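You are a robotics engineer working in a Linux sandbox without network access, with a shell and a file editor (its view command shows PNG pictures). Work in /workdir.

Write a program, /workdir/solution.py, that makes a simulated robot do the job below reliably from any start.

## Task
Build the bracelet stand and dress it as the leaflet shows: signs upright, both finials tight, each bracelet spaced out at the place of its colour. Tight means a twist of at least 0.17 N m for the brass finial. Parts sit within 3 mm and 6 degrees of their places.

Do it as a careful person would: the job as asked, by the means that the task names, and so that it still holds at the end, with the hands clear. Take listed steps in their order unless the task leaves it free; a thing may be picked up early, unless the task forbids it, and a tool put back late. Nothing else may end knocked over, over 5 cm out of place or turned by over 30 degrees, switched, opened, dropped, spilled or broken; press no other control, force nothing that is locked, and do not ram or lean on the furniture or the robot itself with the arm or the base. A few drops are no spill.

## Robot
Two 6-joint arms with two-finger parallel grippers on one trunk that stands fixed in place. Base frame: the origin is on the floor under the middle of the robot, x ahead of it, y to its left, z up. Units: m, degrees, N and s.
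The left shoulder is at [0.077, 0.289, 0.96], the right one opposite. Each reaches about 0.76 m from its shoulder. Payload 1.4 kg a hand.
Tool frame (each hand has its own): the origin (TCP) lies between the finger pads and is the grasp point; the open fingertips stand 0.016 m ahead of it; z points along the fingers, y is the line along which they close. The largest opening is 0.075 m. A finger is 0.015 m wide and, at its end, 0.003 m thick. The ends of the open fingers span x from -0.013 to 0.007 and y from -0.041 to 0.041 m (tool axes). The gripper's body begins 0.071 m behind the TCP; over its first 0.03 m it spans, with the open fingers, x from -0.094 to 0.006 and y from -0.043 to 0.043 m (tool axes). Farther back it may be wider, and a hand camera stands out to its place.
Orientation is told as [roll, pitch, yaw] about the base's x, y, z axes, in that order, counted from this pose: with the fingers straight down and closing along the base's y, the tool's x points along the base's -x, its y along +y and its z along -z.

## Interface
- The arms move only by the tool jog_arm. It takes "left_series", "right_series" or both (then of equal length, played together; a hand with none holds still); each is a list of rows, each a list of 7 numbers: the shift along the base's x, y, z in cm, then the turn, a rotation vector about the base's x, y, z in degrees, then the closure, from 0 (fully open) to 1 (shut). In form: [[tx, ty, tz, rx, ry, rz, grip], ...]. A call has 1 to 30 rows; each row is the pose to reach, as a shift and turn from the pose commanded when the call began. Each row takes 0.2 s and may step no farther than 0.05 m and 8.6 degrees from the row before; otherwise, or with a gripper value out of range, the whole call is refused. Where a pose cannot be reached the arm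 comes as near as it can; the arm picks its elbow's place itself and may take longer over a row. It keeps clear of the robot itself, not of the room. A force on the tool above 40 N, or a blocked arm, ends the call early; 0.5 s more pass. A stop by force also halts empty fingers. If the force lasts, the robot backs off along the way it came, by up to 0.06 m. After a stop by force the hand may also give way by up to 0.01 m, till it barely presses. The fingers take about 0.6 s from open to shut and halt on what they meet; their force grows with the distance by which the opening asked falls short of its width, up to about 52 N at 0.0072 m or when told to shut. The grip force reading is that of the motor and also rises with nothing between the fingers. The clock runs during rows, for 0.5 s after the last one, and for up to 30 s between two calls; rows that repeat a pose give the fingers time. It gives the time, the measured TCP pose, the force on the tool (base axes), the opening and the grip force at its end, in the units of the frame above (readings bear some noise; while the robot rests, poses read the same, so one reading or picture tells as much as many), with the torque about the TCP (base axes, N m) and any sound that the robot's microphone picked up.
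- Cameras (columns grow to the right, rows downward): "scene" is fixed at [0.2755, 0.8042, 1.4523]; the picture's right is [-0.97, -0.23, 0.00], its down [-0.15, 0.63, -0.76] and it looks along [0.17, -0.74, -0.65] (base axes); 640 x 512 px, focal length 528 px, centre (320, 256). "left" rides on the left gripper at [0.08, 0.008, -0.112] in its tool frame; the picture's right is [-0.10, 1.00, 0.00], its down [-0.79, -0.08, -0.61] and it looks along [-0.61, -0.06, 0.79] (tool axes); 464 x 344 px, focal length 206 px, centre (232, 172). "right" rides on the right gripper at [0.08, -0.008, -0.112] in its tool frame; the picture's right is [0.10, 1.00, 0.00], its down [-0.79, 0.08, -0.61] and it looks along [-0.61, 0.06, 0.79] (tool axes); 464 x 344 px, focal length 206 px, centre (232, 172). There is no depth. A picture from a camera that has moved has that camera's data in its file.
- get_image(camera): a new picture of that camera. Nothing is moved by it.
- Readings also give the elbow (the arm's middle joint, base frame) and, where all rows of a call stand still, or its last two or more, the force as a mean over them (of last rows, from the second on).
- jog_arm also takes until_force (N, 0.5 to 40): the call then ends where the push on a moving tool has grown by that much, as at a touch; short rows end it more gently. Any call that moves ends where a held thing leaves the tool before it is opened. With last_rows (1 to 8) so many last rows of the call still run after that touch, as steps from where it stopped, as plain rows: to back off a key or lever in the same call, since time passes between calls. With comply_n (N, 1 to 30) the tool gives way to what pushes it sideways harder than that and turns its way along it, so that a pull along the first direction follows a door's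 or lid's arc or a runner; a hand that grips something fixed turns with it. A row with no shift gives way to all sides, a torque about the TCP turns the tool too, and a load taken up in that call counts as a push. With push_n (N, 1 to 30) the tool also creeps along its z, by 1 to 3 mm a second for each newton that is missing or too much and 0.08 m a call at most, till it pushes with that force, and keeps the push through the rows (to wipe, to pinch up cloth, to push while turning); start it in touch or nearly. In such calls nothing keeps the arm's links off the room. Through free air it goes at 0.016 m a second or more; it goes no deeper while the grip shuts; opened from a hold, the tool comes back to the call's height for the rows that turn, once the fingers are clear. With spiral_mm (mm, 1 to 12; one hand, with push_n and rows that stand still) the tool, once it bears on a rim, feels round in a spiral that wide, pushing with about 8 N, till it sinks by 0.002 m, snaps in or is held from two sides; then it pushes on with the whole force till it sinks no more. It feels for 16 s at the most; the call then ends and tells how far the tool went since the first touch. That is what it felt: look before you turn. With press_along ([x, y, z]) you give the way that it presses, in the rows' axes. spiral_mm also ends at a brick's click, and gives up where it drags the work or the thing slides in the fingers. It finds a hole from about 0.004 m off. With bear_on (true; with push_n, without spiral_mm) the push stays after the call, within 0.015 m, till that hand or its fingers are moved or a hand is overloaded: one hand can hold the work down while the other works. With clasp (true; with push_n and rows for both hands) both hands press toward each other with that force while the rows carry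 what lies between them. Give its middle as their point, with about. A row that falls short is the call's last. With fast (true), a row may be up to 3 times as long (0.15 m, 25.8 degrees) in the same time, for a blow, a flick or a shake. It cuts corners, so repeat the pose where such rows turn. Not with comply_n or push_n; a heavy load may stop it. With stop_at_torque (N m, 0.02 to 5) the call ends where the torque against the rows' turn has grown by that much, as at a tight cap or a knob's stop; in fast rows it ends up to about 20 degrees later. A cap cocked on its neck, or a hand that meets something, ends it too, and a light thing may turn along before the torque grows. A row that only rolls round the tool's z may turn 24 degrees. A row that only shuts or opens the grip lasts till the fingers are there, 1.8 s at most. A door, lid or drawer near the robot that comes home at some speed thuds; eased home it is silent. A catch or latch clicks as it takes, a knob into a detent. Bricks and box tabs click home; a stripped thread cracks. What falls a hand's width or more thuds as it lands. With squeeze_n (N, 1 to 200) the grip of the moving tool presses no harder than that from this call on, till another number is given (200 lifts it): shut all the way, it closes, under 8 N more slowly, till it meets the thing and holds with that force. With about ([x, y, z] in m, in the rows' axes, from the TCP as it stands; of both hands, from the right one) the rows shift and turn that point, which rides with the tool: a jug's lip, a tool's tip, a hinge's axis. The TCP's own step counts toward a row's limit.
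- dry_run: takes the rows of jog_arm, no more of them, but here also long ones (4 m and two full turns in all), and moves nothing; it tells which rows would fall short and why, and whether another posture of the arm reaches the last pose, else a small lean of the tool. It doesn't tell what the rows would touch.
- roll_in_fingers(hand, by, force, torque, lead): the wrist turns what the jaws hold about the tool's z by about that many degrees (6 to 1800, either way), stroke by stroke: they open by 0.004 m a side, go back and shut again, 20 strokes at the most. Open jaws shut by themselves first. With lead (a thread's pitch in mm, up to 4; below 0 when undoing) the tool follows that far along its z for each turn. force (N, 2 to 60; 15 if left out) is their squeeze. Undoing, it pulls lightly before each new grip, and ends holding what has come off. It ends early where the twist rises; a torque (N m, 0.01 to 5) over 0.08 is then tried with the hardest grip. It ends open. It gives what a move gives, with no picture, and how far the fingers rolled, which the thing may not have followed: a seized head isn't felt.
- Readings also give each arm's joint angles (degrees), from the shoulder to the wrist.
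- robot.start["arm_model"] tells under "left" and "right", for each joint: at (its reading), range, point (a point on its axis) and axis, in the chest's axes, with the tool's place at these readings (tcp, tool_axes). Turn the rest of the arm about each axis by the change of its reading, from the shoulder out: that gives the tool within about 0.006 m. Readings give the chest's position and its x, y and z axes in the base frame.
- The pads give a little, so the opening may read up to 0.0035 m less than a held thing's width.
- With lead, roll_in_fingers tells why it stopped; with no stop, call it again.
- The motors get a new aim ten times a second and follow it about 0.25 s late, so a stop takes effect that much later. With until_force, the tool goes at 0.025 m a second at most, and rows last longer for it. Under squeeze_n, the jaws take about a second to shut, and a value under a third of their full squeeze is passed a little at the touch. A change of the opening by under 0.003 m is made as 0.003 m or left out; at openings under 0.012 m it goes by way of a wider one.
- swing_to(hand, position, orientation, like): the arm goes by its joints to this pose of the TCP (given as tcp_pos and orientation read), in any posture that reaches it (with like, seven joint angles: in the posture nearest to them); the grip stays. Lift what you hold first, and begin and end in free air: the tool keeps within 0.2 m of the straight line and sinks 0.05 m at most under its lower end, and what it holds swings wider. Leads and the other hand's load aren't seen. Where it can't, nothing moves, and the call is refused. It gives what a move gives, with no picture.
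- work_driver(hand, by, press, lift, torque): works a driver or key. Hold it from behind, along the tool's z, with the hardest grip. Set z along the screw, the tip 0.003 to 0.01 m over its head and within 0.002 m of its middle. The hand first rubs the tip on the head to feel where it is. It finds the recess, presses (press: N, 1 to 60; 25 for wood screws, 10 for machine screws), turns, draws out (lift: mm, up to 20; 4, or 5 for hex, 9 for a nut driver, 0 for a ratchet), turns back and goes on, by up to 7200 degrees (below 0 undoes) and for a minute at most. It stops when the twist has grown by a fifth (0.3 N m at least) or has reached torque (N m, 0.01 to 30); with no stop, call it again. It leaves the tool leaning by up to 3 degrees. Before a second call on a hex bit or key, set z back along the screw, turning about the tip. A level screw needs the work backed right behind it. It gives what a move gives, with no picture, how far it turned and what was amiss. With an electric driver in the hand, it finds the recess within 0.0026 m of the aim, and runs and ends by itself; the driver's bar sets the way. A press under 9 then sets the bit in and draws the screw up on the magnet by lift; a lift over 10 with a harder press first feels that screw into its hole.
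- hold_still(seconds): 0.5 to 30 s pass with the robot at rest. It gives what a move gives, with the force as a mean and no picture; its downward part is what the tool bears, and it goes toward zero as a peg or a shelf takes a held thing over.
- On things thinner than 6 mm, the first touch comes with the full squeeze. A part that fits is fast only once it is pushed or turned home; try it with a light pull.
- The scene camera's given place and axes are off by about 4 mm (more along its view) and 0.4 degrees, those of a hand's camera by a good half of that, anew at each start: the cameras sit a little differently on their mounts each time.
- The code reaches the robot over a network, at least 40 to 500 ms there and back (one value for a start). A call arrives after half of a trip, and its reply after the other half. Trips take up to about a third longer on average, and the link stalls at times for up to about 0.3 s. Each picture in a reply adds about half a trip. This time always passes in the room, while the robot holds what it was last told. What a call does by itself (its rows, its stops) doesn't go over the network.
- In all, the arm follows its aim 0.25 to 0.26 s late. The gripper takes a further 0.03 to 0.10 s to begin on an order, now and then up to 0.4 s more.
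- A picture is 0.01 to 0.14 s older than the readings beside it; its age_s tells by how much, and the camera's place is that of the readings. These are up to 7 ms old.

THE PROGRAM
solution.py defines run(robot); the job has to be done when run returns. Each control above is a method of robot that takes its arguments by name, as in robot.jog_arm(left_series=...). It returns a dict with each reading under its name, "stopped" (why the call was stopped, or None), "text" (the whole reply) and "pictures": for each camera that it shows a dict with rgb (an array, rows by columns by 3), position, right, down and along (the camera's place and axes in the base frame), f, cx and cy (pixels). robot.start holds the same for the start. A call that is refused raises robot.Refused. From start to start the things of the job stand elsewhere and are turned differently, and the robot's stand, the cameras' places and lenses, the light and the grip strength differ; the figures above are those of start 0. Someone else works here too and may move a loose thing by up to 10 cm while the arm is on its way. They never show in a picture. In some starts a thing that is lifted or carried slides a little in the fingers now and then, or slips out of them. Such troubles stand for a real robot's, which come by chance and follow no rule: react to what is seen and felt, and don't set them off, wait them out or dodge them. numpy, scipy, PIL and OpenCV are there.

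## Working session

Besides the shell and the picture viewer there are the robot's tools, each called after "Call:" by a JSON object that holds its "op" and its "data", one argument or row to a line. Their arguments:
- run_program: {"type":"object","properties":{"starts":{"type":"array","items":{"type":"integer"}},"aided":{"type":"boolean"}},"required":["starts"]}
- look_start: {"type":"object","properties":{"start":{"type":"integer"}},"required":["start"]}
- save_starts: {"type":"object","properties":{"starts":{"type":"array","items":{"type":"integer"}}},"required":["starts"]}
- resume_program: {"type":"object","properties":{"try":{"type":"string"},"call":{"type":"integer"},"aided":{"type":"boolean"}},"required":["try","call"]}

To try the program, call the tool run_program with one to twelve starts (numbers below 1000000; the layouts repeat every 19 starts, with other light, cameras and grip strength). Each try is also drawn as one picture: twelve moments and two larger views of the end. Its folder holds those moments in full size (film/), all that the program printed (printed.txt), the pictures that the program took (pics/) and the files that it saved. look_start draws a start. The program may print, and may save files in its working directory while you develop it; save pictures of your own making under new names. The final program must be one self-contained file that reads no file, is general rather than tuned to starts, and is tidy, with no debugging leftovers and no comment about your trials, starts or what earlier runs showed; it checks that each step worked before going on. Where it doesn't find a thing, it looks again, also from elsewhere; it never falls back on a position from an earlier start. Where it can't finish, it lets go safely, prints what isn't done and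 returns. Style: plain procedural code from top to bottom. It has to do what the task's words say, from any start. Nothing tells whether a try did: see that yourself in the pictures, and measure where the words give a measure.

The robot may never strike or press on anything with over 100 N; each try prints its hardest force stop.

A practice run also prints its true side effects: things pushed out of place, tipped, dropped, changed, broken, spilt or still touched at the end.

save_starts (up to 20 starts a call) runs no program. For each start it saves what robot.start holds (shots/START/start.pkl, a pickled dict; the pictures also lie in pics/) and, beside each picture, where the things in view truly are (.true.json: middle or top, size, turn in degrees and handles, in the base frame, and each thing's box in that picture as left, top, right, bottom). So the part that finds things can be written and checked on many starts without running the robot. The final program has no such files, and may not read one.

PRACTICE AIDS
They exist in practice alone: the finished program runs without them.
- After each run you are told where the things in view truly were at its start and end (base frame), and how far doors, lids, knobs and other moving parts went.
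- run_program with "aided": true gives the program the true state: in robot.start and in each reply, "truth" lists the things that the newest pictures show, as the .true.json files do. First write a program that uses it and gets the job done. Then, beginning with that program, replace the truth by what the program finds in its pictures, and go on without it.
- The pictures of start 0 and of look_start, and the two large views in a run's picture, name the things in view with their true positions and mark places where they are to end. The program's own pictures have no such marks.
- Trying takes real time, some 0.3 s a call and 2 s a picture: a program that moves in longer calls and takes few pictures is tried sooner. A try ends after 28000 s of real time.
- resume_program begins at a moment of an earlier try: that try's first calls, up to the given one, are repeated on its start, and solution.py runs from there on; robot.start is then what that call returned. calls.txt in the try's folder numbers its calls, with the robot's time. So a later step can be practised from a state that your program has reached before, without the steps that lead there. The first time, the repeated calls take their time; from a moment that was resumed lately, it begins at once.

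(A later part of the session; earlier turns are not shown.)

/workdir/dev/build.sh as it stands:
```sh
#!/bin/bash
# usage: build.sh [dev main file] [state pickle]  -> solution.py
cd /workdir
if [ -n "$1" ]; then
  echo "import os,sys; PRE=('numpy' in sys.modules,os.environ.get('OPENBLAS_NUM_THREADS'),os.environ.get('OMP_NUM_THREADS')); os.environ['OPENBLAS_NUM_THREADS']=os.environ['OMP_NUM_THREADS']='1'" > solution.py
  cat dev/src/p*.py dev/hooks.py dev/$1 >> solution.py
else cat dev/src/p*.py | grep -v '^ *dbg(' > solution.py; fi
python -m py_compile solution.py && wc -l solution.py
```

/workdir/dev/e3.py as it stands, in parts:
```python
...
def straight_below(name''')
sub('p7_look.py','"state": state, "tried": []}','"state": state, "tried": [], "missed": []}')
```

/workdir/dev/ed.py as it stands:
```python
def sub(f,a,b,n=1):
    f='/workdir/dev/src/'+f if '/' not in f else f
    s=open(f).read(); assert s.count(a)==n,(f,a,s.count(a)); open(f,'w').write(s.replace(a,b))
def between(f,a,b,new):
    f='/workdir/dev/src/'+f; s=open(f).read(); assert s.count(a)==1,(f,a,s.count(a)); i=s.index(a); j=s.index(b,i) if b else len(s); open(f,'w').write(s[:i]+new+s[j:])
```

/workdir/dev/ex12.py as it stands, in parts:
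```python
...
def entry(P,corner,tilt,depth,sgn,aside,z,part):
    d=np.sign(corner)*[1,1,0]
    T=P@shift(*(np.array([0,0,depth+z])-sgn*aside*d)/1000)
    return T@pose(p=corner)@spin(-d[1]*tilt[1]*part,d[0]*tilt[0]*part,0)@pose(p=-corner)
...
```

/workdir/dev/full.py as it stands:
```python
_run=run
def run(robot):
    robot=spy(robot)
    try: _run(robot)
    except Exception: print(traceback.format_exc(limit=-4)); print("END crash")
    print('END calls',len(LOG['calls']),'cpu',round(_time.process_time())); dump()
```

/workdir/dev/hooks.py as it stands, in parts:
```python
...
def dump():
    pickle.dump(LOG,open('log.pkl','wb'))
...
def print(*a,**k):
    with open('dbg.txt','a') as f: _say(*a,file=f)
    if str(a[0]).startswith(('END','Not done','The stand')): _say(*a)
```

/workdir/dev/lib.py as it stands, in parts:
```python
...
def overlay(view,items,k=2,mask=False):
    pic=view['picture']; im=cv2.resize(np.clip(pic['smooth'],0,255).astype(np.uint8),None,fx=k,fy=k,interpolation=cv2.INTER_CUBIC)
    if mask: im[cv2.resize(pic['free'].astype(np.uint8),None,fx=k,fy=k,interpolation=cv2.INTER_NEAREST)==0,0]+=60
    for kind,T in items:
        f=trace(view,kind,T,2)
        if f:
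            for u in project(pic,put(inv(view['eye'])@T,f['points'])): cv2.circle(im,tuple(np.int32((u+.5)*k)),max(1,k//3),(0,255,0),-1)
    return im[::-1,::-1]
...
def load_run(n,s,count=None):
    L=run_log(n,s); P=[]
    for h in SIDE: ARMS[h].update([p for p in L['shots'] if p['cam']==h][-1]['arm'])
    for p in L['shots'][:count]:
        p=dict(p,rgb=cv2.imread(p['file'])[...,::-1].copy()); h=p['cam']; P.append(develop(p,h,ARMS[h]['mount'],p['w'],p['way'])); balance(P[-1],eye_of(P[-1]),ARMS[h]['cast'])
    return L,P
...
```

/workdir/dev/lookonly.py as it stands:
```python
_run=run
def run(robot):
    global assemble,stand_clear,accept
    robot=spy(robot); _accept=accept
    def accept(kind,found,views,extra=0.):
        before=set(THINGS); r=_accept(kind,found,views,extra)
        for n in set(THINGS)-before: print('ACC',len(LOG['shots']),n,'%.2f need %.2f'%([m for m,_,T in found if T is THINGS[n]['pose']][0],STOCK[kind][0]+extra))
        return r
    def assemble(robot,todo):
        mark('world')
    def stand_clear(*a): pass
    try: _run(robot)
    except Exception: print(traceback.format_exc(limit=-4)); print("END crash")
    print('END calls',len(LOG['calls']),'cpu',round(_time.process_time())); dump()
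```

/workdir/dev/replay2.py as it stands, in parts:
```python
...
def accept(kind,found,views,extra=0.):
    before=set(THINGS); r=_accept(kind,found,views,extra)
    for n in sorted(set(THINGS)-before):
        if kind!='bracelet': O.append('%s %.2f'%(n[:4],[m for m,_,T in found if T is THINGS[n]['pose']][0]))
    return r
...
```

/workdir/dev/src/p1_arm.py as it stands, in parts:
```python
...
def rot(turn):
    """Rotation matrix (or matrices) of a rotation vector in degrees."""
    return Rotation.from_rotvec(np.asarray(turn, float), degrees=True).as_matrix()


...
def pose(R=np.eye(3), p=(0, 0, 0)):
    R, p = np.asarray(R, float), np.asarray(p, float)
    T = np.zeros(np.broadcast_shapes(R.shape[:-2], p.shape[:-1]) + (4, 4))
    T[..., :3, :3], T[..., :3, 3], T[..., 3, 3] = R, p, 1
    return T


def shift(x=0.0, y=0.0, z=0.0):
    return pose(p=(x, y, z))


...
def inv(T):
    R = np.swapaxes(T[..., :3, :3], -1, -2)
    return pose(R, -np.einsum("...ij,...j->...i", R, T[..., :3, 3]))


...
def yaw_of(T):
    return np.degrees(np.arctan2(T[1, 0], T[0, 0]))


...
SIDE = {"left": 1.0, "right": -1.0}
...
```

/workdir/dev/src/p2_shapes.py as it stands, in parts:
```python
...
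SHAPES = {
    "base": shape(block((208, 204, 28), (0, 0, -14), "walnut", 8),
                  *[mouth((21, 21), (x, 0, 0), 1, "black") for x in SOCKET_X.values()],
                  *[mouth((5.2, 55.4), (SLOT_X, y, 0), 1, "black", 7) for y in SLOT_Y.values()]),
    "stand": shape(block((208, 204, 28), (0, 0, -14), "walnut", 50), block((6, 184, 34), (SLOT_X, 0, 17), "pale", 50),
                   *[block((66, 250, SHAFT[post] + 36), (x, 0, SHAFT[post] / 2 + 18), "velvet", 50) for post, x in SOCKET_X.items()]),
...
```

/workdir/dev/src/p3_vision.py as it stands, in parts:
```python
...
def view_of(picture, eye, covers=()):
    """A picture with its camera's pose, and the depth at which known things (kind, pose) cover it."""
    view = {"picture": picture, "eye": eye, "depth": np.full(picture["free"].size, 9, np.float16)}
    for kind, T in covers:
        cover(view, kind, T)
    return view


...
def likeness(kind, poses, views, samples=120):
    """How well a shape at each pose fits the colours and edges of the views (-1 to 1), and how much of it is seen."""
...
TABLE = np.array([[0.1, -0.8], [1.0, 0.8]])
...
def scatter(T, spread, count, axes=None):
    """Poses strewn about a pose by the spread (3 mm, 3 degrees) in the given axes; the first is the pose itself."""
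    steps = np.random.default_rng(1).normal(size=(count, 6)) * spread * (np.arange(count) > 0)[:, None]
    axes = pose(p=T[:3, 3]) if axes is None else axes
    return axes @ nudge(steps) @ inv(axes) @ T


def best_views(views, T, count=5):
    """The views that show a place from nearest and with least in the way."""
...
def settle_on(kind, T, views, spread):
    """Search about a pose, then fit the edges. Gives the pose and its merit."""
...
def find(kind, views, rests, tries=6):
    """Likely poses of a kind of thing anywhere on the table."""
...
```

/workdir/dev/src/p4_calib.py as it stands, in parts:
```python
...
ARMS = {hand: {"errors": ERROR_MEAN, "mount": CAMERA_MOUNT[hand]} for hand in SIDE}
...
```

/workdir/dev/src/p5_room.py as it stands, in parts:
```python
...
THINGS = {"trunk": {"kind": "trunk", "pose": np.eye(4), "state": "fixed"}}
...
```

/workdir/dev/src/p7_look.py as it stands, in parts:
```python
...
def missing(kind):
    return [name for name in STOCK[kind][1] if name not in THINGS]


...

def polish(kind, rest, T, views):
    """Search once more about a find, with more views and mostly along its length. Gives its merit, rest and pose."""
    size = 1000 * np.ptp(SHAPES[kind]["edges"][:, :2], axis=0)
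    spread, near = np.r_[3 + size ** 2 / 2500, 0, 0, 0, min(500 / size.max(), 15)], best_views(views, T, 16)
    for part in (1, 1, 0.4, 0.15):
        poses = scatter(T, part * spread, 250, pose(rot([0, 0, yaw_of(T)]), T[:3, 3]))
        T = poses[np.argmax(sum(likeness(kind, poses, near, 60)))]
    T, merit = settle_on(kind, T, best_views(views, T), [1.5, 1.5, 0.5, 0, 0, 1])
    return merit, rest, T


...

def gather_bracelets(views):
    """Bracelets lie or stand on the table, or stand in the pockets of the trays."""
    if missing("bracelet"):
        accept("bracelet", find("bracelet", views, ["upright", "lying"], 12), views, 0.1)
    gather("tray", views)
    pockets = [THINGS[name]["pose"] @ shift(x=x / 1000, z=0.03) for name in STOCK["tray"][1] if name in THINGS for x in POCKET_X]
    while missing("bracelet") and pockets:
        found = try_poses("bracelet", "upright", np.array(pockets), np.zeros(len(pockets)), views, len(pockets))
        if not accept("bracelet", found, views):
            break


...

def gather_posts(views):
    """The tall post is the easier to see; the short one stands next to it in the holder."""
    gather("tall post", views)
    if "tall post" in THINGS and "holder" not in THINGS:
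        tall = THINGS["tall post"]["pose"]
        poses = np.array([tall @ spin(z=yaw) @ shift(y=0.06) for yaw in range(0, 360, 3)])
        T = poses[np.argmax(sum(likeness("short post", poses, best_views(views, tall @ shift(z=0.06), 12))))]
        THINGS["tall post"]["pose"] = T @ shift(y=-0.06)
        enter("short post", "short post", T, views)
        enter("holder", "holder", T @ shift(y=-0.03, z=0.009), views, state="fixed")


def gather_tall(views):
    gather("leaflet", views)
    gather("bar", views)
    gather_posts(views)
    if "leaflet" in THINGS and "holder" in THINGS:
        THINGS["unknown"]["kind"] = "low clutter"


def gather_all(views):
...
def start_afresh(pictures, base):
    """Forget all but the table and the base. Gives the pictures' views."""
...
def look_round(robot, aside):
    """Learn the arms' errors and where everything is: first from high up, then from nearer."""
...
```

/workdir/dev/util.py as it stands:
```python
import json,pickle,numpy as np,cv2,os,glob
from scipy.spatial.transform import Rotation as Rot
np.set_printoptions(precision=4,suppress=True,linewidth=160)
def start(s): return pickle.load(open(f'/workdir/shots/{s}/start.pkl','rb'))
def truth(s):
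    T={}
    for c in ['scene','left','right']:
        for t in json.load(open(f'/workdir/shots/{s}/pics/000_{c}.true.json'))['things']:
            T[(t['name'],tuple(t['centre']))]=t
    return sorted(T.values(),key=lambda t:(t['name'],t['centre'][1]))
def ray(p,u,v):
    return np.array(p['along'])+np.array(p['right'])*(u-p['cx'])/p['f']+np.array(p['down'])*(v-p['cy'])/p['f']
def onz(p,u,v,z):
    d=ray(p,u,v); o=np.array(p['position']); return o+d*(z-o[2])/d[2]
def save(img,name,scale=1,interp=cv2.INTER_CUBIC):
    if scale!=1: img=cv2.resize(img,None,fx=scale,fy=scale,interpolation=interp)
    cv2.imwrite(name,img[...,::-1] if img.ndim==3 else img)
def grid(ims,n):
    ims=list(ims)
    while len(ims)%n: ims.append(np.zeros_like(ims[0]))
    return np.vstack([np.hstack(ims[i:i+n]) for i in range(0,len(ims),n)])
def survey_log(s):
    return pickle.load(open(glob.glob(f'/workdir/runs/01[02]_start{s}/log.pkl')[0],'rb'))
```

```bash
cd /workdir/dev; export OMP_NUM_THREADS=1 OPENBLAS_NUM_THREADS=1; cat > t_lr5.py <<'E'
from lib import *
np.set_printoptions(precision=3,suppress=True,linewidth=220)
n,s=17,13
L,P=load_run(n,s,62); M=L['marks'][0][2]
for h in SIDE: ARMS[h].update(M['arms'][h])
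V=start_afresh(P,M['things']['base']['pose']); print(TABLE)
F=sorted(find('leaflet',V,['upright']),key=lambda e:-e[0]); print([(round(m,2),X[:3,3].round(3),round(yaw_of(X))) for m,r,X in F]); G=[polish('leaflet',r,X,V) for m,r,X in F[:3]]; print([(round(m,2),X[:3,3].round(3),round(yaw_of(X))) for m,r,X in G])
gather_all(V); print({n:t['pose'][:2,3] for n,t in THINGS.items() if n[:3] in('bar','tra','lea')},{n:t['pose'][:2,3] for n,t in M['things'].items() if n[:3] in('bar','tra','lea')})
for k in('bar','tray'): F=find(k,V,['upright']); print(k,[(round(m,2),X[:3,3].round(3),round(yaw_of(X))) for m,r,X in F])
T=THINGS['leaflet']['pose']; B=best_views(V,T@shift(z=.1),30)[::5]
save(grid([overlay(view_of(v['picture'],v['eye']),[('leaflet',T)],1) for v in B],3),'/tmp/o.png')
E
rm -f /tmp/o.png; python t_lr5.py
```

```text
[[ 0.244 -0.532]
 [ 0.894  0.68 ]]
[(0.29, array([0.735, 0.109, 0.74 ]), -4), (0.26, array([0.734, 0.022, 0.739]), -5), (0.25, array([ 0.721, -0.065,  0.74 ]), -1), (0.24, array([0.754, 0.191, 0.74 ]), -7), (0.13, array([0.802, 0.2  , 0.739]), -22), (0.06, array([0.74 , 0.219, 0.741]), -4)]
[(0.25, array([0.728, 0.12 , 0.742]), -1), (0.29, array([0.728, 0.117, 0.74 ]), -3), (0.31, array([0.727, 0.12 , 0.74 ]), -2)]
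{'leaflet': array([0.727, 0.12 ]), 'bar 1': array([ 0.447, -0.347]), 'tray 1': array([0.334, 0.402])} {'leaflet': array([ 0.241, -0.232]), 'bar 1': array([ 0.447, -0.348]), 'bar 2': array([0.643, 0.277]), 'tray 1': array([0.334, 0.424]), 'tray 2': array([ 0.329, -0.183])}
bar [(0.51, array([0.644, 0.278, 0.763]), 81)]
tray [(0.23, array([0.669, 0.264, 0.748]), -95), (0.23, array([0.666, 0.271, 0.748]), -91)]
```

View /tmp/o.png

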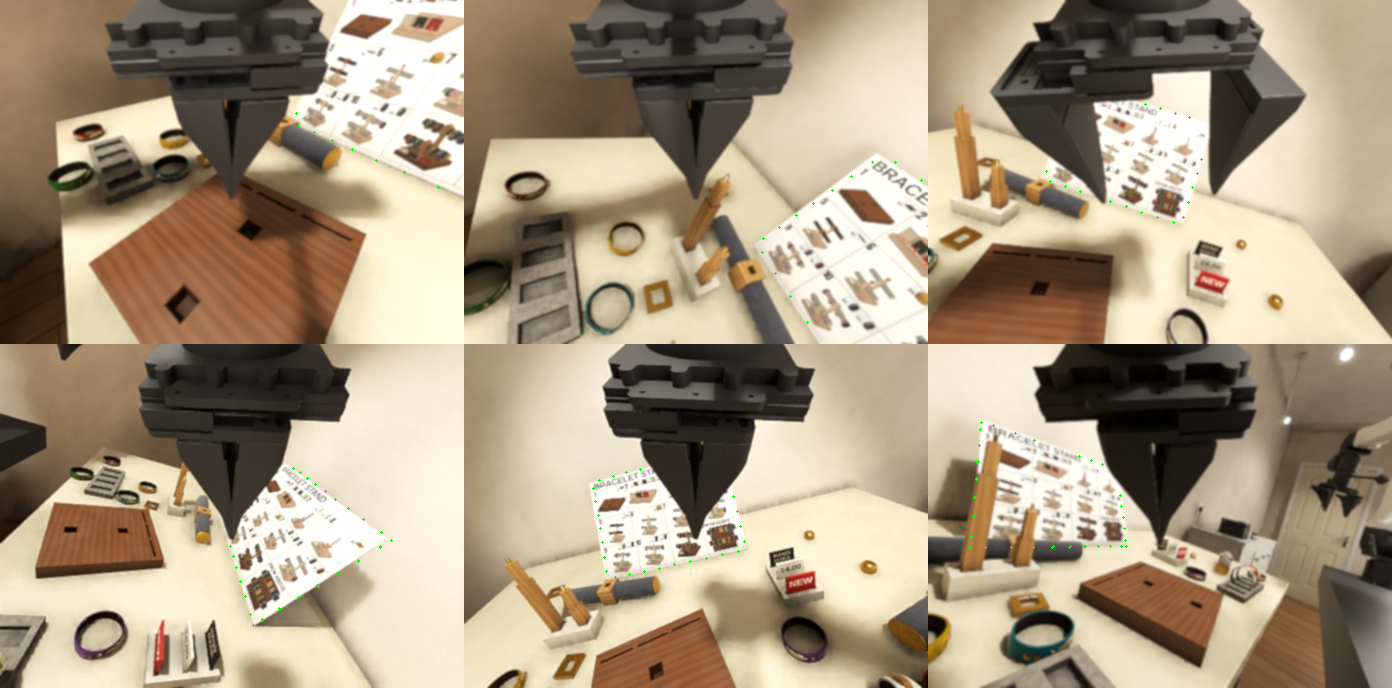

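```bash
cd /workdir/dev; export OMP_NUM_THREADS=1 OPENBLAS_NUM_THREADS=1; python - <<'E'
from ed import *
f='p7_look.py'
between(f,'def polish(','def gather_bracelets','''def polish(kind, find, views):
    """Search once more about a find, with more views and mostly along its length. Gives the better of the two finds."""
    size, (_, rest, T) = 1000 * np.ptp(SHAPES[kind]["edges"][:, :2], axis=0), find
    spread, near = np.r_[3 + size ** 2 / 2500, 0, 0, 0, min(500 / size.max(), 15)], best_views(views, T, 16)
    for part in (1, 1, 0.4, 0.15):
        poses = scatter(T, part * spread, 250, pose(rot([0, 0, yaw_of(T)]), T[:3, 3]))
        T = poses[np.argmax(sum(likeness(kind, poses, near, 60)))]
    T, merit = settle_on(kind, T, best_views(views, T), [1.5, 1.5, 0.5, 0, 0, 1])
    return max(find, (merit, rest, T), key=lambda entry: entry[0] + sum(likeness(kind, entry[2][None], near))[0] / 2)


def gather(kind, views):
    if missing(kind):
        found = sorted(find(kind, views, ["upright"]), key=lambda entry: -entry[0])
        accept(kind, [polish(kind, entry, views) for entry in found[:2 * len(missing(kind)) + 1]], views)


''')
sub(f,'def polish(kind, find, views):','def polish(kind, first, views):')
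sub(f,'axis=0), find\n','axis=0), first\n')
sub(f,'return max(find, (merit','return max(first, (merit')
sub(f,'''    gather("bar", views)
    gather_posts(views)
''','''    gather_posts(views)
    gather("bar", views)
''')
E
python replay2.py 59:32 59:21 17:2 17:3 16:4 18:14 > /tmp/a.txt & python replay2.py 17:13 58:22 59:47 17:6 17:10 17:12 > /tmp/b.txt; wait; cat /tmp/a.txt /tmp/b.txt | grep -v "differ: \[\]"; python - <<'E'
import pickle,copy,numpy as np
W=pickle.load(open('worlds.pkl','rb'))
for s in (6,10,12):
    N=pickle.load(open(f'/tmp/neww{s}.pkl','rb'))
    for k in('tray 1','tray 2'): W[s][2]['things'][k]['pose']=N['things'][k]['pose']
L=pickle.load(open('/workdir/runs/059_start32/log.pkl','rb'))['marks'][0][2]['things']; D=W[13][2]['things']['base']['pose']@np.linalg.inv(L['base']['pose'])
for k in('tray 1','tray 2'): W[13][2]['things'][k]['pose']=D@L[k]['pose']
pickle.dump(W,open('worlds.pkl','wb'))
E
./build.sh lookonly.py
```

```text
59:32 28s leaf 0.41 tall 0.52 bar  0.71 bar  0.57 red  0.58 tray 0.68 tray 0.62 coll 0.57 coll 0.50 fini 0.71 fini 0.65 | ['leaflet 16mm 6°', 'tray 1 22mm 0°'] []
59:21 42s leaf 0.63 tall 0.50 bar  0.71 bar  0.63 red  0.56 tray 0.70 tray 0.62 coll 0.64 coll 0.61 fini 0.72 fini 0.72 | [] ['bracelet 7']
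17:2 41s leaf 0.60 tall 0.51 bar  0.69 bar  0.65 red  0.54 tray 0.70 tray 0.69 coll 0.66 coll 0.65 fini 0.73 fini 0.71 | [] []
17:3 30s leaf 0.65 tall 0.45 bar  0.72 bar  0.66 red  0.52 tray 0.74 tray 0.66 coll 0.67 coll 0.60 fini 0.69 fini 0.65 | [] []
16:4 45s leaf 0.65 tall 0.42 bar  0.72 bar  0.66 red  0.57 tray 0.68 tray 0.49 coll 0.67 coll 0.62 fini 0.72 fini 0.71 | [] []
18:14 44s leaf 0.62 tall 0.45 bar  0.73 bar  0.68 red  0.55 tray 0.67 tray 0.64 coll 0.64 coll 0.64 fini 0.72 fini 0.72 | [] []
17:13 27s leaf 0.29 tall 0.44 bar  0.69 bar  0.52 red  0.56 tray 0.55 coll 0.56 coll 0.51 fini 0.70 fini 0.66 | ['tray 1 22mm 0°'] ['tray 2']
58:22 28s leaf 0.57 tall 0.48 bar  0.68 bar  0.68 red  0.46 tray 0.67 tray 0.56 coll 0.61 coll 0.53 fini 0.67 fini 0.66 | [] []
59:47 27s leaf 0.57 tall 0.55 bar  0.66 bar  0.53 red  0.51 tray 0.62 tray 0.56 coll 0.65 coll 0.64 fini 0.70 fini 0.68 | ['bracelet 4 2mm 8°', 'bracelet 5 4mm 1°', 'bracelet 6 2mm 8°', 'bracelet 7 2mm 6°'] []
17:6 30s leaf 0.56 tall 0.54 bar  0.72 bar  0.65 red  0.54 tray 0.69 tray 0.65 coll 0.63 coll 0.63 fini 0.68 fini 0.67 | ['tray 2 48mm 0°'] []
17:10 31s leaf 0.49 tall 0.55 bar  0.68 bar  0.66 red  0.63 tray 0.69 tray 0.65 coll 0.68 coll 0.67 fini 0.72 fini 0.71 | ['tray 2 48mm 0°'] []
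17:12 30s leaf 0.60 tall 0.53 bar  0.65 bar  0.65 red  0.55 tray 0.69 tray 0.67 coll 0.62 coll 0.61 fini 0.70 fini 0.69 | ['tray 2 48mm 0°'] []
2840 solution.py
```

```bash
cd /workdir/dev; python - <<'E'
s=open('lookonly.py').read()
s=s.replace("    global assemble,stand_clear,accept\n","    global assemble,stand_clear,accept,look_round\n    _look=look_round; n=[int(robot.start['left_tcp_pos'][0]*1e4)%3]\n    def look_round(robot,aside):\n        print('variant',n[0]); n[0]-=1\n        if n[0]>=0: raise RuntimeError('skipped')\n        _look(robot,aside)\n")
open('lookonly2.py','w').write(s)
E
./build.sh lookonly2.py
```

```text
2845 solution.py
```

Call:
{"op": "run_program", "data": {
  "starts": [45,46,48,49,50,53,54]
}}

```text
start 45: the program ran to its end; ended at 441 s after 159 calls; force stops 0; side effects: none; picture: runs/060_start45/film.png
truly, at the start (base frame, m): weighted stand base middle [0.466, -0.029, 0.754], turned -92.0 degrees; short oak post middle [0.505, 0.2, 0.809], turned -90.0 degrees; square brass collar middle [0.447, 0.148, 0.744], turned -124.0 degrees; velvet bar middle [0.6, 0.371, 0.763], turned -103.0 degrees; tall oak post middle [0.505, 0.26, 0.852], turned -90.0 degrees; square brass collar middle [0.354, 0.451, 0.744], turned 31.0 degrees; velvet bar middle [0.488, -0.464, 0.763], turned -91.0 degrees; sign plate middle [0.51, -0.245, 0.773], turned -90.0 degrees; sign plate middle [0.55, -0.245, 0.773], turned -90.0 degrees; sign plate middle [0.47, -0.245, 0.773], turned -90.0 degrees; wide laced bracelet middle [0.255, -0.328, 0.778], turned -89.0 degrees; wide laced bracelet middle [0.264, 0.056, 0.75], turned -77.0 degrees; wide laced bracelet middle [0.35, 0.253, 0.778], turned -100.0 degrees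; wide laced bracelet middle [0.291, -0.128, 0.75], turned -93.0 degrees; wide laced bracelet middle [0.342, 0.206, 0.778], turned -100.0 degrees; wide laced bracelet middle [0.359, 0.3, 0.778], turned -100.0 degrees
truly, at the end (base frame, m): weighted stand base middle [0.466, -0.029, 0.754], turned -92.0 degrees; short oak post middle [0.505, 0.2, 0.809], turned -90.0 degrees; square brass collar middle [0.447, 0.148, 0.744], turned -124.0 degrees; velvet bar middle [0.6, 0.371, 0.763], turned -103.0 degrees; tall oak post middle [0.505, 0.26, 0.852], turned -90.0 degrees; square brass collar middle [0.354, 0.451, 0.744], turned 31.0 degrees; velvet bar middle [0.488, -0.464, 0.763], turned -91.0 degrees; sign plate middle [0.51, -0.245, 0.773], turned -90.0 degrees; sign plate middle [0.55, -0.245, 0.773], turned -90.0 degrees; sign plate middle [0.47, -0.245, 0.773], turned -90.0 degrees; wide laced bracelet middle [0.255, -0.328, 0.778], turned -89.0 degrees; wide laced bracelet middle [0.264, 0.056, 0.75], turned -77.0 degrees; wide laced bracelet middle [0.35, 0.253, 0.778], turned -100.0 degrees; wide laced bracelet middle [0.291, -0.128, 0.75], turned -93.0 degrees; wide laced bracelet middle [0.342, 0.206, 0.778], turned -100.0 degrees; wide laced bracelet middle [0.359, 0.3, 0.778], turned -100.0 degrees
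Not done: black sign, red sign, cream sign, tall post, short post, collar, collar, bar, bar, finial, finial, yellow bracelet, teal bracelet, purple bracelet, orange bracelet, white bracelet, red bracelet, blue bracelet, green bracelet
END calls 159 cpu 86

start 46: the program ran to its end; ended at 364 s after 148 calls; force stops 0; side effects: none; picture: runs/060_start46/film.png
truly, at the start (base frame, m): weighted stand base middle [0.493, 0.034, 0.754], turned 89.0 degrees; short oak post middle [0.555, 0.25, 0.809], turned -90.0 degrees; square brass collar middle [0.521, 0.557, 0.744], turned 116.0 degrees; velvet bar middle [0.456, 0.333, 0.763], turned 90.0 degrees; tall oak post middle [0.555, 0.31, 0.852], turned -90.0 degrees; square brass collar middle [0.655, 0.244, 0.744], turned 64.0 degrees; velvet bar middle [0.458, -0.223, 0.763], turned -94.0 degrees; sign plate middle [0.56, -0.195, 0.773], turned -90.0 degrees; sign plate middle [0.6, -0.195, 0.773], turned -90.0 degrees; sign plate middle [0.52, -0.195, 0.773], turned -90.0 degrees; wide laced bracelet middle [0.31, -0.247, 0.778], turned -84.0 degrees; wide laced bracelet middle [0.357, 0.21, 0.75], turned 46.0 degrees; wide laced bracelet middle [0.335, 0.374, 0.778], turned -90.0 degrees; wide laced bracelet middle [0.314, 0.018, 0.75], turned 37.0 degrees; wide laced bracelet middle [0.245, 0.267, 0.75], turned 171.0 degrees; wide laced bracelet middle [0.263, 0.455, 0.75], turned 171.0 degrees
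truly, at the end (base frame, m): weighted stand base middle [0.493, 0.034, 0.754], turned 89.0 degrees; short oak post middle [0.555, 0.25, 0.809], turned -90.0 degrees; square brass collar middle [0.521, 0.557, 0.744], turned 116.0 degrees; velvet bar middle [0.456, 0.333, 0.763], turned 90.0 degrees; tall oak post middle [0.555, 0.31, 0.852], turned -90.0 degrees; square brass collar middle [0.655, 0.244, 0.744], turned 64.0 degrees; velvet bar middle [0.458, -0.223, 0.763], turned -94.0 degrees; sign plate middle [0.56, -0.195, 0.773], turned -90.0 degrees; sign plate middle [0.6, -0.195, 0.773], turned -90.0 degrees; sign plate middle [0.52, -0.195, 0.773], turned -90.0 degrees; wide laced bracelet middle [0.31, -0.247, 0.778], turned -84.0 degrees; wide laced bracelet middle [0.357, 0.21, 0.75], turned 46.0 degrees; wide laced bracelet middle [0.335, 0.374, 0.778], turned -90.0 degrees; wide laced bracelet middle [0.314, 0.018, 0.75], turned 37.0 degrees; wide laced bracelet middle [0.245, 0.267, 0.75], turned 171.0 degrees; wide laced bracelet middle [0.263, 0.455, 0.75], turned 171.0 degrees
Not done: black sign, red sign, cream sign, tall post, short post, collar, collar, bar, bar, finial, finial, yellow bracelet, teal bracelet, purple bracelet, orange bracelet, white bracelet, red bracelet, blue bracelet, green bracelet
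END calls 148 cpu 63

start 48: the program ran to its end; ended at 416 s after 147 calls; force stops 0; side effects: none; picture: runs/060_start48/film.png
truly, at the start (base frame, m): weighted stand base middle [0.475, -0.05, 0.754], turned -90.0 degrees; short oak post middle [0.555, 0.15, 0.809], turned -90.0 degrees; square brass collar middle [0.472, 0.117, 0.744], turned -2.0 degrees; velvet bar middle [0.649, 0.014, 0.763], turned 81.0 degrees; tall oak post middle [0.555, 0.21, 0.852], turned -90.0 degrees; square brass collar middle [0.443, 0.45, 0.744], turned -141.0 degrees; velvet bar middle [0.455, -0.321, 0.763], turned -97.0 degrees; sign plate middle [0.56, -0.295, 0.773], turned -90.0 degrees; sign plate middle [0.6, -0.295, 0.773], turned -90.0 degrees; sign plate middle [0.52, -0.295, 0.773], turned -90.0 degrees; wide laced bracelet middle [0.347, -0.405, 0.778], turned -84.0 degrees; wide laced bracelet middle [0.305, 0.091, 0.75], turned 88.0 degrees; wide laced bracelet middle [0.429, 0.305, 0.75], turned -20.0 degrees; wide laced bracelet middle [0.305, -0.187, 0.75], turned -149.0 degrees; wide laced bracelet middle [0.474, 0.201, 0.772], turned -149.0 degrees; wide laced bracelet middle [0.311, 0.331, 0.778], turned -90.0 degrees
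truly, at the end (base frame, m): weighted stand base middle [0.475, -0.05, 0.754], turned -90.0 degrees; short oak post middle [0.555, 0.15, 0.809], turned -90.0 degrees; square brass collar middle [0.472, 0.117, 0.744], turned -2.0 degrees; velvet bar middle [0.649, 0.014, 0.763], turned 81.0 degrees; tall oak post middle [0.555, 0.21, 0.852], turned -90.0 degrees; square brass collar middle [0.443, 0.45, 0.744], turned -141.0 degrees; velvet bar middle [0.455, -0.321, 0.763], turned -97.0 degrees; sign plate middle [0.56, -0.295, 0.773], turned -90.0 degrees; sign plate middle [0.6, -0.295, 0.773], turned -90.0 degrees; sign plate middle [0.52, -0.295, 0.773], turned -90.0 degrees; wide laced bracelet middle [0.347, -0.405, 0.778], turned -84.0 degrees; wide laced bracelet middle [0.305, 0.091, 0.75], turned 88.0 degrees; wide laced bracelet middle [0.429, 0.305, 0.75], turned -20.0 degrees; wide laced bracelet middle [0.305, -0.187, 0.75], turned -149.0 degrees; wide laced bracelet middle [0.474, 0.201, 0.772], turned -149.0 degrees; wide laced bracelet middle [0.311, 0.331, 0.778], turned -90.0 degrees
Not done: black sign, red sign, cream sign, tall post, short post, collar, collar, bar, bar, finial, finial, yellow bracelet, teal bracelet, purple bracelet, orange bracelet, white bracelet, red bracelet, blue bracelet, green bracelet
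END calls 147 cpu 65

start 49: the program ran to its end; ended at 399 s after 145 calls; force stops 0; side effects: none; picture: runs/060_start49/film.png
truly, at the start (base frame, m): weighted stand base middle [0.418, 0.103, 0.754], turned 86.0 degrees; short oak post middle [0.555, 0.3, 0.809], turned -90.0 degrees; square brass collar middle [0.464, 0.305, 0.744], turned -80.0 degrees; velvet bar middle [0.574, 0.528, 0.763], turned 79.0 degrees; tall oak post middle [0.555, 0.36, 0.852], turned -90.0 degrees; square brass collar middle [0.691, 0.242, 0.744], turned -92.0 degrees; velvet bar middle [0.457, -0.215, 0.763], turned -91.0 degrees; sign plate middle [0.56, -0.145, 0.773], turned -90.0 degrees; sign plate middle [0.6, -0.145, 0.773], turned -90.0 degrees; sign plate middle [0.52, -0.145, 0.773], turned -90.0 degrees; wide laced bracelet middle [0.261, -0.267, 0.75], turned -180.0 degrees; wide laced bracelet middle [0.347, 0.264, 0.778], turned -75.0 degrees; wide laced bracelet middle [0.273, 0.53, 0.772], turned 178.0 degrees; wide laced bracelet middle [0.347, -0.064, 0.75], turned -157.0 degrees; wide laced bracelet middle [0.335, 0.311, 0.778], turned -75.0 degrees; wide laced bracelet middle [0.417, 0.6, 0.75], turned -12.0 degrees
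truly, at the end (base frame, m): weighted stand base middle [0.418, 0.103, 0.754], turned 86.0 degrees; short oak post middle [0.555, 0.3, 0.809], turned -90.0 degrees; square brass collar middle [0.464, 0.305, 0.744], turned -80.0 degrees; velvet bar middle [0.574, 0.528, 0.763], turned 79.0 degrees; tall oak post middle [0.555, 0.36, 0.852], turned -90.0 degrees; square brass collar middle [0.691, 0.242, 0.744], turned -92.0 degrees; velvet bar middle [0.457, -0.215, 0.763], turned -91.0 degrees; sign plate middle [0.56, -0.145, 0.773], turned -90.0 degrees; sign plate middle [0.6, -0.145, 0.773], turned -90.0 degrees; sign plate middle [0.52, -0.145, 0.773], turned -90.0 degrees; wide laced bracelet middle [0.261, -0.267, 0.75], turned -180.0 degrees; wide laced bracelet middle [0.347, 0.264, 0.778], turned -75.0 degrees; wide laced bracelet middle [0.273, 0.53, 0.772], turned 178.0 degrees; wide laced bracelet middle [0.347, -0.064, 0.75], turned -157.0 degrees; wide laced bracelet middle [0.335, 0.311, 0.778], turned -75.0 degrees; wide laced bracelet middle [0.417, 0.6, 0.75], turned -12.0 degrees
Not done: black sign, red sign, cream sign, tall post, short post, collar, collar, bar, bar, finial, finial, yellow bracelet, teal bracelet, purple bracelet, orange bracelet, white bracelet, red bracelet, blue bracelet, green bracelet
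END calls 145 cpu 65

start 50: the program ran to its end; ended at 365 s after 143 calls; force stops 0; side effects: none; picture: runs/060_start50/film.png
truly, at the start (base frame, m): weighted stand base middle [0.446, 0.121, 0.754], turned -178.0 degrees; short oak post middle [0.605, 0.3, 0.809], turned -90.0 degrees; square brass collar middle [0.756, 0.316, 0.744], turned 127.0 degrees; velvet bar middle [0.553, 0.404, 0.763], turned -92.0 degrees; tall oak post middle [0.605, 0.36, 0.852], turned -90.0 degrees; square brass collar middle [0.63, 0.508, 0.744], turned -39.0 degrees; velvet bar middle [0.483, -0.177, 0.763], turned -93.0 degrees; sign plate middle [0.61, -0.145, 0.773], turned -90.0 degrees; sign plate middle [0.65, -0.145, 0.773], turned -90.0 degrees; sign plate middle [0.57, -0.145, 0.773], turned -90.0 degrees; wide laced bracelet middle [0.387, -0.228, 0.778], turned -96.0 degrees; wide laced bracelet middle [0.357, 0.321, 0.772], turned 176.0 degrees; wide laced bracelet middle [0.44, 0.426, 0.778], turned -84.0 degrees; wide laced bracelet middle [0.325, -0.049, 0.75], turned -89.0 degrees; wide laced bracelet middle [0.445, 0.378, 0.778], turned -84.0 degrees; wide laced bracelet middle [0.383, 0.568, 0.75], turned -82.0 degrees
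truly, at the end (base frame, m): weighted stand base middle [0.446, 0.121, 0.754], turned -178.0 degrees; short oak post middle [0.605, 0.3, 0.809], turned -90.0 degrees; square brass collar middle [0.756, 0.316, 0.744], turned 127.0 degrees; velvet bar middle [0.553, 0.404, 0.763], turned -92.0 degrees; tall oak post middle [0.605, 0.36, 0.852], turned -90.0 degrees; square brass collar middle [0.63, 0.508, 0.744], turned -39.0 degrees; velvet bar middle [0.483, -0.177, 0.763], turned -93.0 degrees; sign plate middle [0.61, -0.145, 0.773], turned -90.0 degrees; sign plate middle [0.65, -0.145, 0.773], turned -90.0 degrees; sign plate middle [0.57, -0.145, 0.773], turned -90.0 degrees; wide laced bracelet middle [0.387, -0.228, 0.778], turned -96.0 degrees; wide laced bracelet middle [0.357, 0.321, 0.772], turned 176.0 degrees; wide laced bracelet middle [0.44, 0.426, 0.778], turned -84.0 degrees; wide laced bracelet middle [0.325, -0.049, 0.75], turned -89.0 degrees; wide laced bracelet middle [0.445, 0.378, 0.778], turned -84.0 degrees; wide laced bracelet middle [0.392, -0.18, 0.778], turned -96.0 degrees
Not done: black sign, red sign, cream sign, tall post, short post, collar, collar, bar, bar, finial, finial, yellow bracelet, teal bracelet, purple bracelet, orange bracelet, white bracelet, red bracelet, blue bracelet, green bracelet
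END calls 143 cpu 59

start 53: the program ran to its end; ended at 364 s after 144 calls; force stops 0; side effects: none; picture: runs/060_start53/film.png
truly, at the start (base frame, m): weighted stand base middle [0.379, 0.055, 0.754], turned 83.0 degrees; short oak post middle [0.505, 0.25, 0.809], turned -90.0 degrees; square brass collar middle [0.595, 0.199, 0.744], turned 131.0 degrees; velvet bar middle [0.4, 0.379, 0.763], turned -83.0 degrees; tall oak post middle [0.505, 0.31, 0.852], turned -90.0 degrees; square brass collar middle [0.631, 0.423, 0.744], turned -110.0 degrees; velvet bar middle [0.413, -0.214, 0.763], turned -95.0 degrees; sign plate middle [0.51, -0.195, 0.773], turned -90.0 degrees; sign plate middle [0.55, -0.195, 0.773], turned -90.0 degrees; sign plate middle [0.47, -0.195, 0.773], turned -90.0 degrees; wide laced bracelet middle [0.285, -0.29, 0.778], turned -76.0 degrees; wide laced bracelet middle [0.209, 0.176, 0.75], turned -179.0 degrees; wide laced bracelet middle [0.285, 0.374, 0.778], turned -90.0 degrees; wide laced bracelet middle [0.322, -0.117, 0.75], turned 130.0 degrees; wide laced bracelet middle [0.285, 0.326, 0.778], turned -90.0 degrees; wide laced bracelet middle [0.286, 0.512, 0.75], turned 148.0 degrees
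truly, at the end (base frame, m): weighted stand base middle [0.379, 0.055, 0.754], turned 83.0 degrees; short oak post middle [0.505, 0.25, 0.809], turned -90.0 degrees; square brass collar middle [0.595, 0.199, 0.744], turned 131.0 degrees; velvet bar middle [0.4, 0.379, 0.763], turned -83.0 degrees; tall oak post middle [0.505, 0.31, 0.852], turned -90.0 degrees; square brass collar middle [0.631, 0.423, 0.744], turned -110.0 degrees; velvet bar middle [0.413, -0.214, 0.763], turned -95.0 degrees; sign plate middle [0.51, -0.195, 0.773], turned -90.0 degrees; sign plate middle [0.55, -0.195, 0.773], turned -90.0 degrees; sign plate middle [0.47, -0.195, 0.773], turned -90.0 degrees; wide laced bracelet middle [0.285, -0.29, 0.778], turned -76.0 degrees; wide laced bracelet middle [0.322, -0.117, 0.75], turned 130.0 degrees; wide laced bracelet middle [0.286, 0.512, 0.75], turned 148.0 degrees; wide laced bracelet middle [0.273, -0.243, 0.778], turned -76.0 degrees; wide laced bracelet middle [0.297, -0.336, 0.778], turned -76.0 degrees; brass finial middle [0.42, -0.394, 0.751], turned 180.0 degrees
Not done: black sign, red sign, cream sign, tall post, short post, collar, collar, bar, bar, finial, finial, yellow bracelet, teal bracelet, purple bracelet, orange bracelet, white bracelet, red bracelet, blue bracelet, green bracelet
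END calls 144 cpu 77

start 54: the program ran to its end; ended at 411 s after 146 calls; force stops 0; side effects: none; picture: runs/060_start54/film.png
truly, at the start (base frame, m): weighted stand base middle [0.444, 0.105, 0.754], turned -91.0 degrees; short oak post middle [0.555, 0.3, 0.809], turned -90.0 degrees; square brass collar middle [0.425, 0.263, 0.744], turned -108.0 degrees; velvet bar middle [0.631, 0.044, 0.763], turned 91.0 degrees; tall oak post middle [0.555, 0.36, 0.852], turned -90.0 degrees; square brass collar middle [0.676, 0.394, 0.744], turned -43.0 degrees; velvet bar middle [0.599, -0.37, 0.763], turned -86.0 degrees; sign plate middle [0.56, -0.145, 0.773], turned -90.0 degrees; sign plate middle [0.6, -0.145, 0.773], turned -90.0 degrees; sign plate middle [0.52, -0.145, 0.773], turned -90.0 degrees; wide laced bracelet middle [0.287, -0.144, 0.75], turned 91.0 degrees; wide laced bracelet middle [0.3, 0.286, 0.778], turned -99.0 degrees; wide laced bracelet middle [0.466, 0.392, 0.75], turned 112.0 degrees; wide laced bracelet middle [0.284, 0.003, 0.75], turned -81.0 degrees; wide laced bracelet middle [0.307, 0.334, 0.778], turned -99.0 degrees; wide laced bracelet middle [0.389, 0.547, 0.75], turned 70.0 degrees
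truly, at the end (base frame, m): weighted stand base middle [0.444, 0.105, 0.754], turned -91.0 degrees; short oak post middle [0.555, 0.3, 0.809], turned -90.0 degrees; square brass collar middle [0.425, 0.263, 0.744], turned -108.0 degrees; velvet bar middle [0.631, 0.044, 0.763], turned 91.0 degrees; tall oak post middle [0.555, 0.36, 0.852], turned -90.0 degrees; square brass collar middle [0.676, 0.394, 0.744], turned -43.0 degrees; velvet bar middle [0.599, -0.37, 0.763], turned -86.0 degrees; sign plate middle [0.56, -0.145, 0.773], turned -90.0 degrees; sign plate middle [0.6, -0.145, 0.773], turned -90.0 degrees; sign plate middle [0.52, -0.145, 0.773], turned -90.0 degrees; wide laced bracelet middle [0.287, -0.144, 0.75], turned 91.0 degrees; wide laced bracelet middle [0.3, 0.286, 0.778], turned -99.0 degrees; wide laced bracelet middle [0.466, 0.392, 0.75], turned 112.0 degrees; wide laced bracelet middle [0.284, 0.003, 0.75], turned -81.0 degrees; wide laced bracelet middle [0.307, 0.334, 0.778], turned -99.0 degrees; wide laced bracelet middle [0.389, 0.547, 0.75], turned 70.0 degrees
Not done: black sign, red sign, cream sign, tall post, short post, collar, collar, bar, bar, finial, finial, yellow bracelet, teal bracelet, purple bracelet, orange bracelet, white bracelet, red bracelet, blue bracelet, green bracelet
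END calls 146 cpu 64
```

```bash
cd /workdir/dev; export OMP_NUM_THREADS=1 OPENBLAS_NUM_THREADS=1; python cmpw.py 60; grep -c variant ../runs/060*/dbg.txt | tr '\n' ' '; grep -h follow ../runs/060*/dbg.txt; echo; for s in 23 24 32 33 37; do echo "== $s"; grep -v "^  \|^@" ../runs/058_start$s/dbg.txt | cut -c1-160; grep -c "take " ../runs/058_start$s/dbg.txt; grep "FOUND\|LOST\|stayed\|push " ../runs/058_start$s/dbg.txt | cut -c1-170; done
```

```text
45 7 shots 68 base [ 0.7  0.8 -0.1] [] follow 2 ['62 bracelet 4 0.54 need 0.52'] []
46 8 shots 62 base [-1.7  0.2  0. ] [] follow 0 ['62 bracelet 6 0.55 need 0.52', '62 bracelet 7 0.53 need 0.52'] []
48 10 shots 62 base [-0.1 -0.  -0. ] [] follow 0 [] []
49 11 shots 62 base [1.4 1.2 0.1] [] follow 0 ['62 tall post 0.37 need 0.35', '62 bracelet 7 0.55 need 0.52'] []
50 12 shots 62 base [ 0.6 -0.7  0. ] [] follow 0 ['62 bracelet 7 0.55 need 0.52'] []
53 15 shots 62 base [-0.5  0.5 -0. ] [] follow 0 ['62 bracelet 6 0.44 need 0.42'] []
54 16 shots 62 base [ 0.3 -0.   0.1] [] follow 0 ['62 bracelet 6 0.54 need 0.52', '62 bracelet 5 0.55 need 0.52', '62 bracelet 7 0.52 need 0.52'] []
../runs/060_start45/dbg.txt:1 ../runs/060_start46/dbg.txt:2 ../runs/060_start48/dbg.txt:3 ../runs/060_start49/dbg.txt:2 ../runs/060_start50/dbg.txt:3 ../runs/060_start53/dbg.txt:1 ../runs/060_start54/dbg.txt:2   follow bracelet upright [0.260 -0.380 0.770] 3
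  follow bracelet upright [0.256 -0.287 0.777] 3

== 23
The stand is built and dressed.
END calls 1017 cpu 157
26
== 24
finial: the right arm was stopped: stopped in row 10 (right hand): the held thing left the tool; the commanded pose is now the measured one
The stand is built and dressed.
END calls 1084 cpu 153
26
  stayed finial 1 [-0.0 0.1 -0.0 0.0 -0.0 0.0] -0.2367
  FOUND finial 1 upright [0.414 -0.284 0.750] axes x [1.000 -0.031 0.000] z [-0.000 0.000 1.000]
  stayed yellow bracelet [-0.6 -1.2 0.2 0.0 -0.0 -1.5] 0.4874
== 32
The stand is built and dressed.
END calls 1220 cpu 166
35
  stayed bar 2 [-1.5 0.2 0.3 -0.0 -0.0 0.3] 0.6015
  stayed yellow bracelet [-0.9 -3.6 -0.0 0.0 -0.0 0.3] 0.1225
  FOUND yellow bracelet upright [0.441 0.531 0.771] axes x [0.734 0.679 0.001] z [-0.001 -0.001 1.000] TRUE off [-1.6 0.0 2.5] yaw -137.0 tilt 171
  stayed red bracelet [-4.1 5.1 0.1 -0.0 0.0 0.1] 0.3518
  FOUND red bracelet lying [0.303 0.591 0.750] axes x [-0.001 0.000 -1.000] z [0.999 0.034 -0.001] TRUE off [-1.6 0.4 -0.0] yaw 27.0 tilt 90
== 33
finial: the left arm was stopped: stopped in row 6 (left hand): the held thing left the tool; the commanded pose is now the measured one
finial: the left arm was stopped: stopped in row 10 (left hand): the held thing left the tool; the commanded pose is now the measured one
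The stand is built and dressed.
END calls 1110 cpu 166
28
  stayed bar 2 [-0.1 0.4 0.1 0.0 -0.0 -0.1] -0.1845
  FOUND bar 2 upright [0.446 0.439 0.765] axes x [0.029 1.000 -0.001] z [0.000 0.001 1.000] TRUE off [-4.3 -0.6 -2.1] yaw -92.0 tilt 0
== 37
The stand is built and dressed.
END calls 944 cpu 126
23
```

```bash
cd /workdir/dev; ./build.sh full.py
```

```text
2832 solution.py
```

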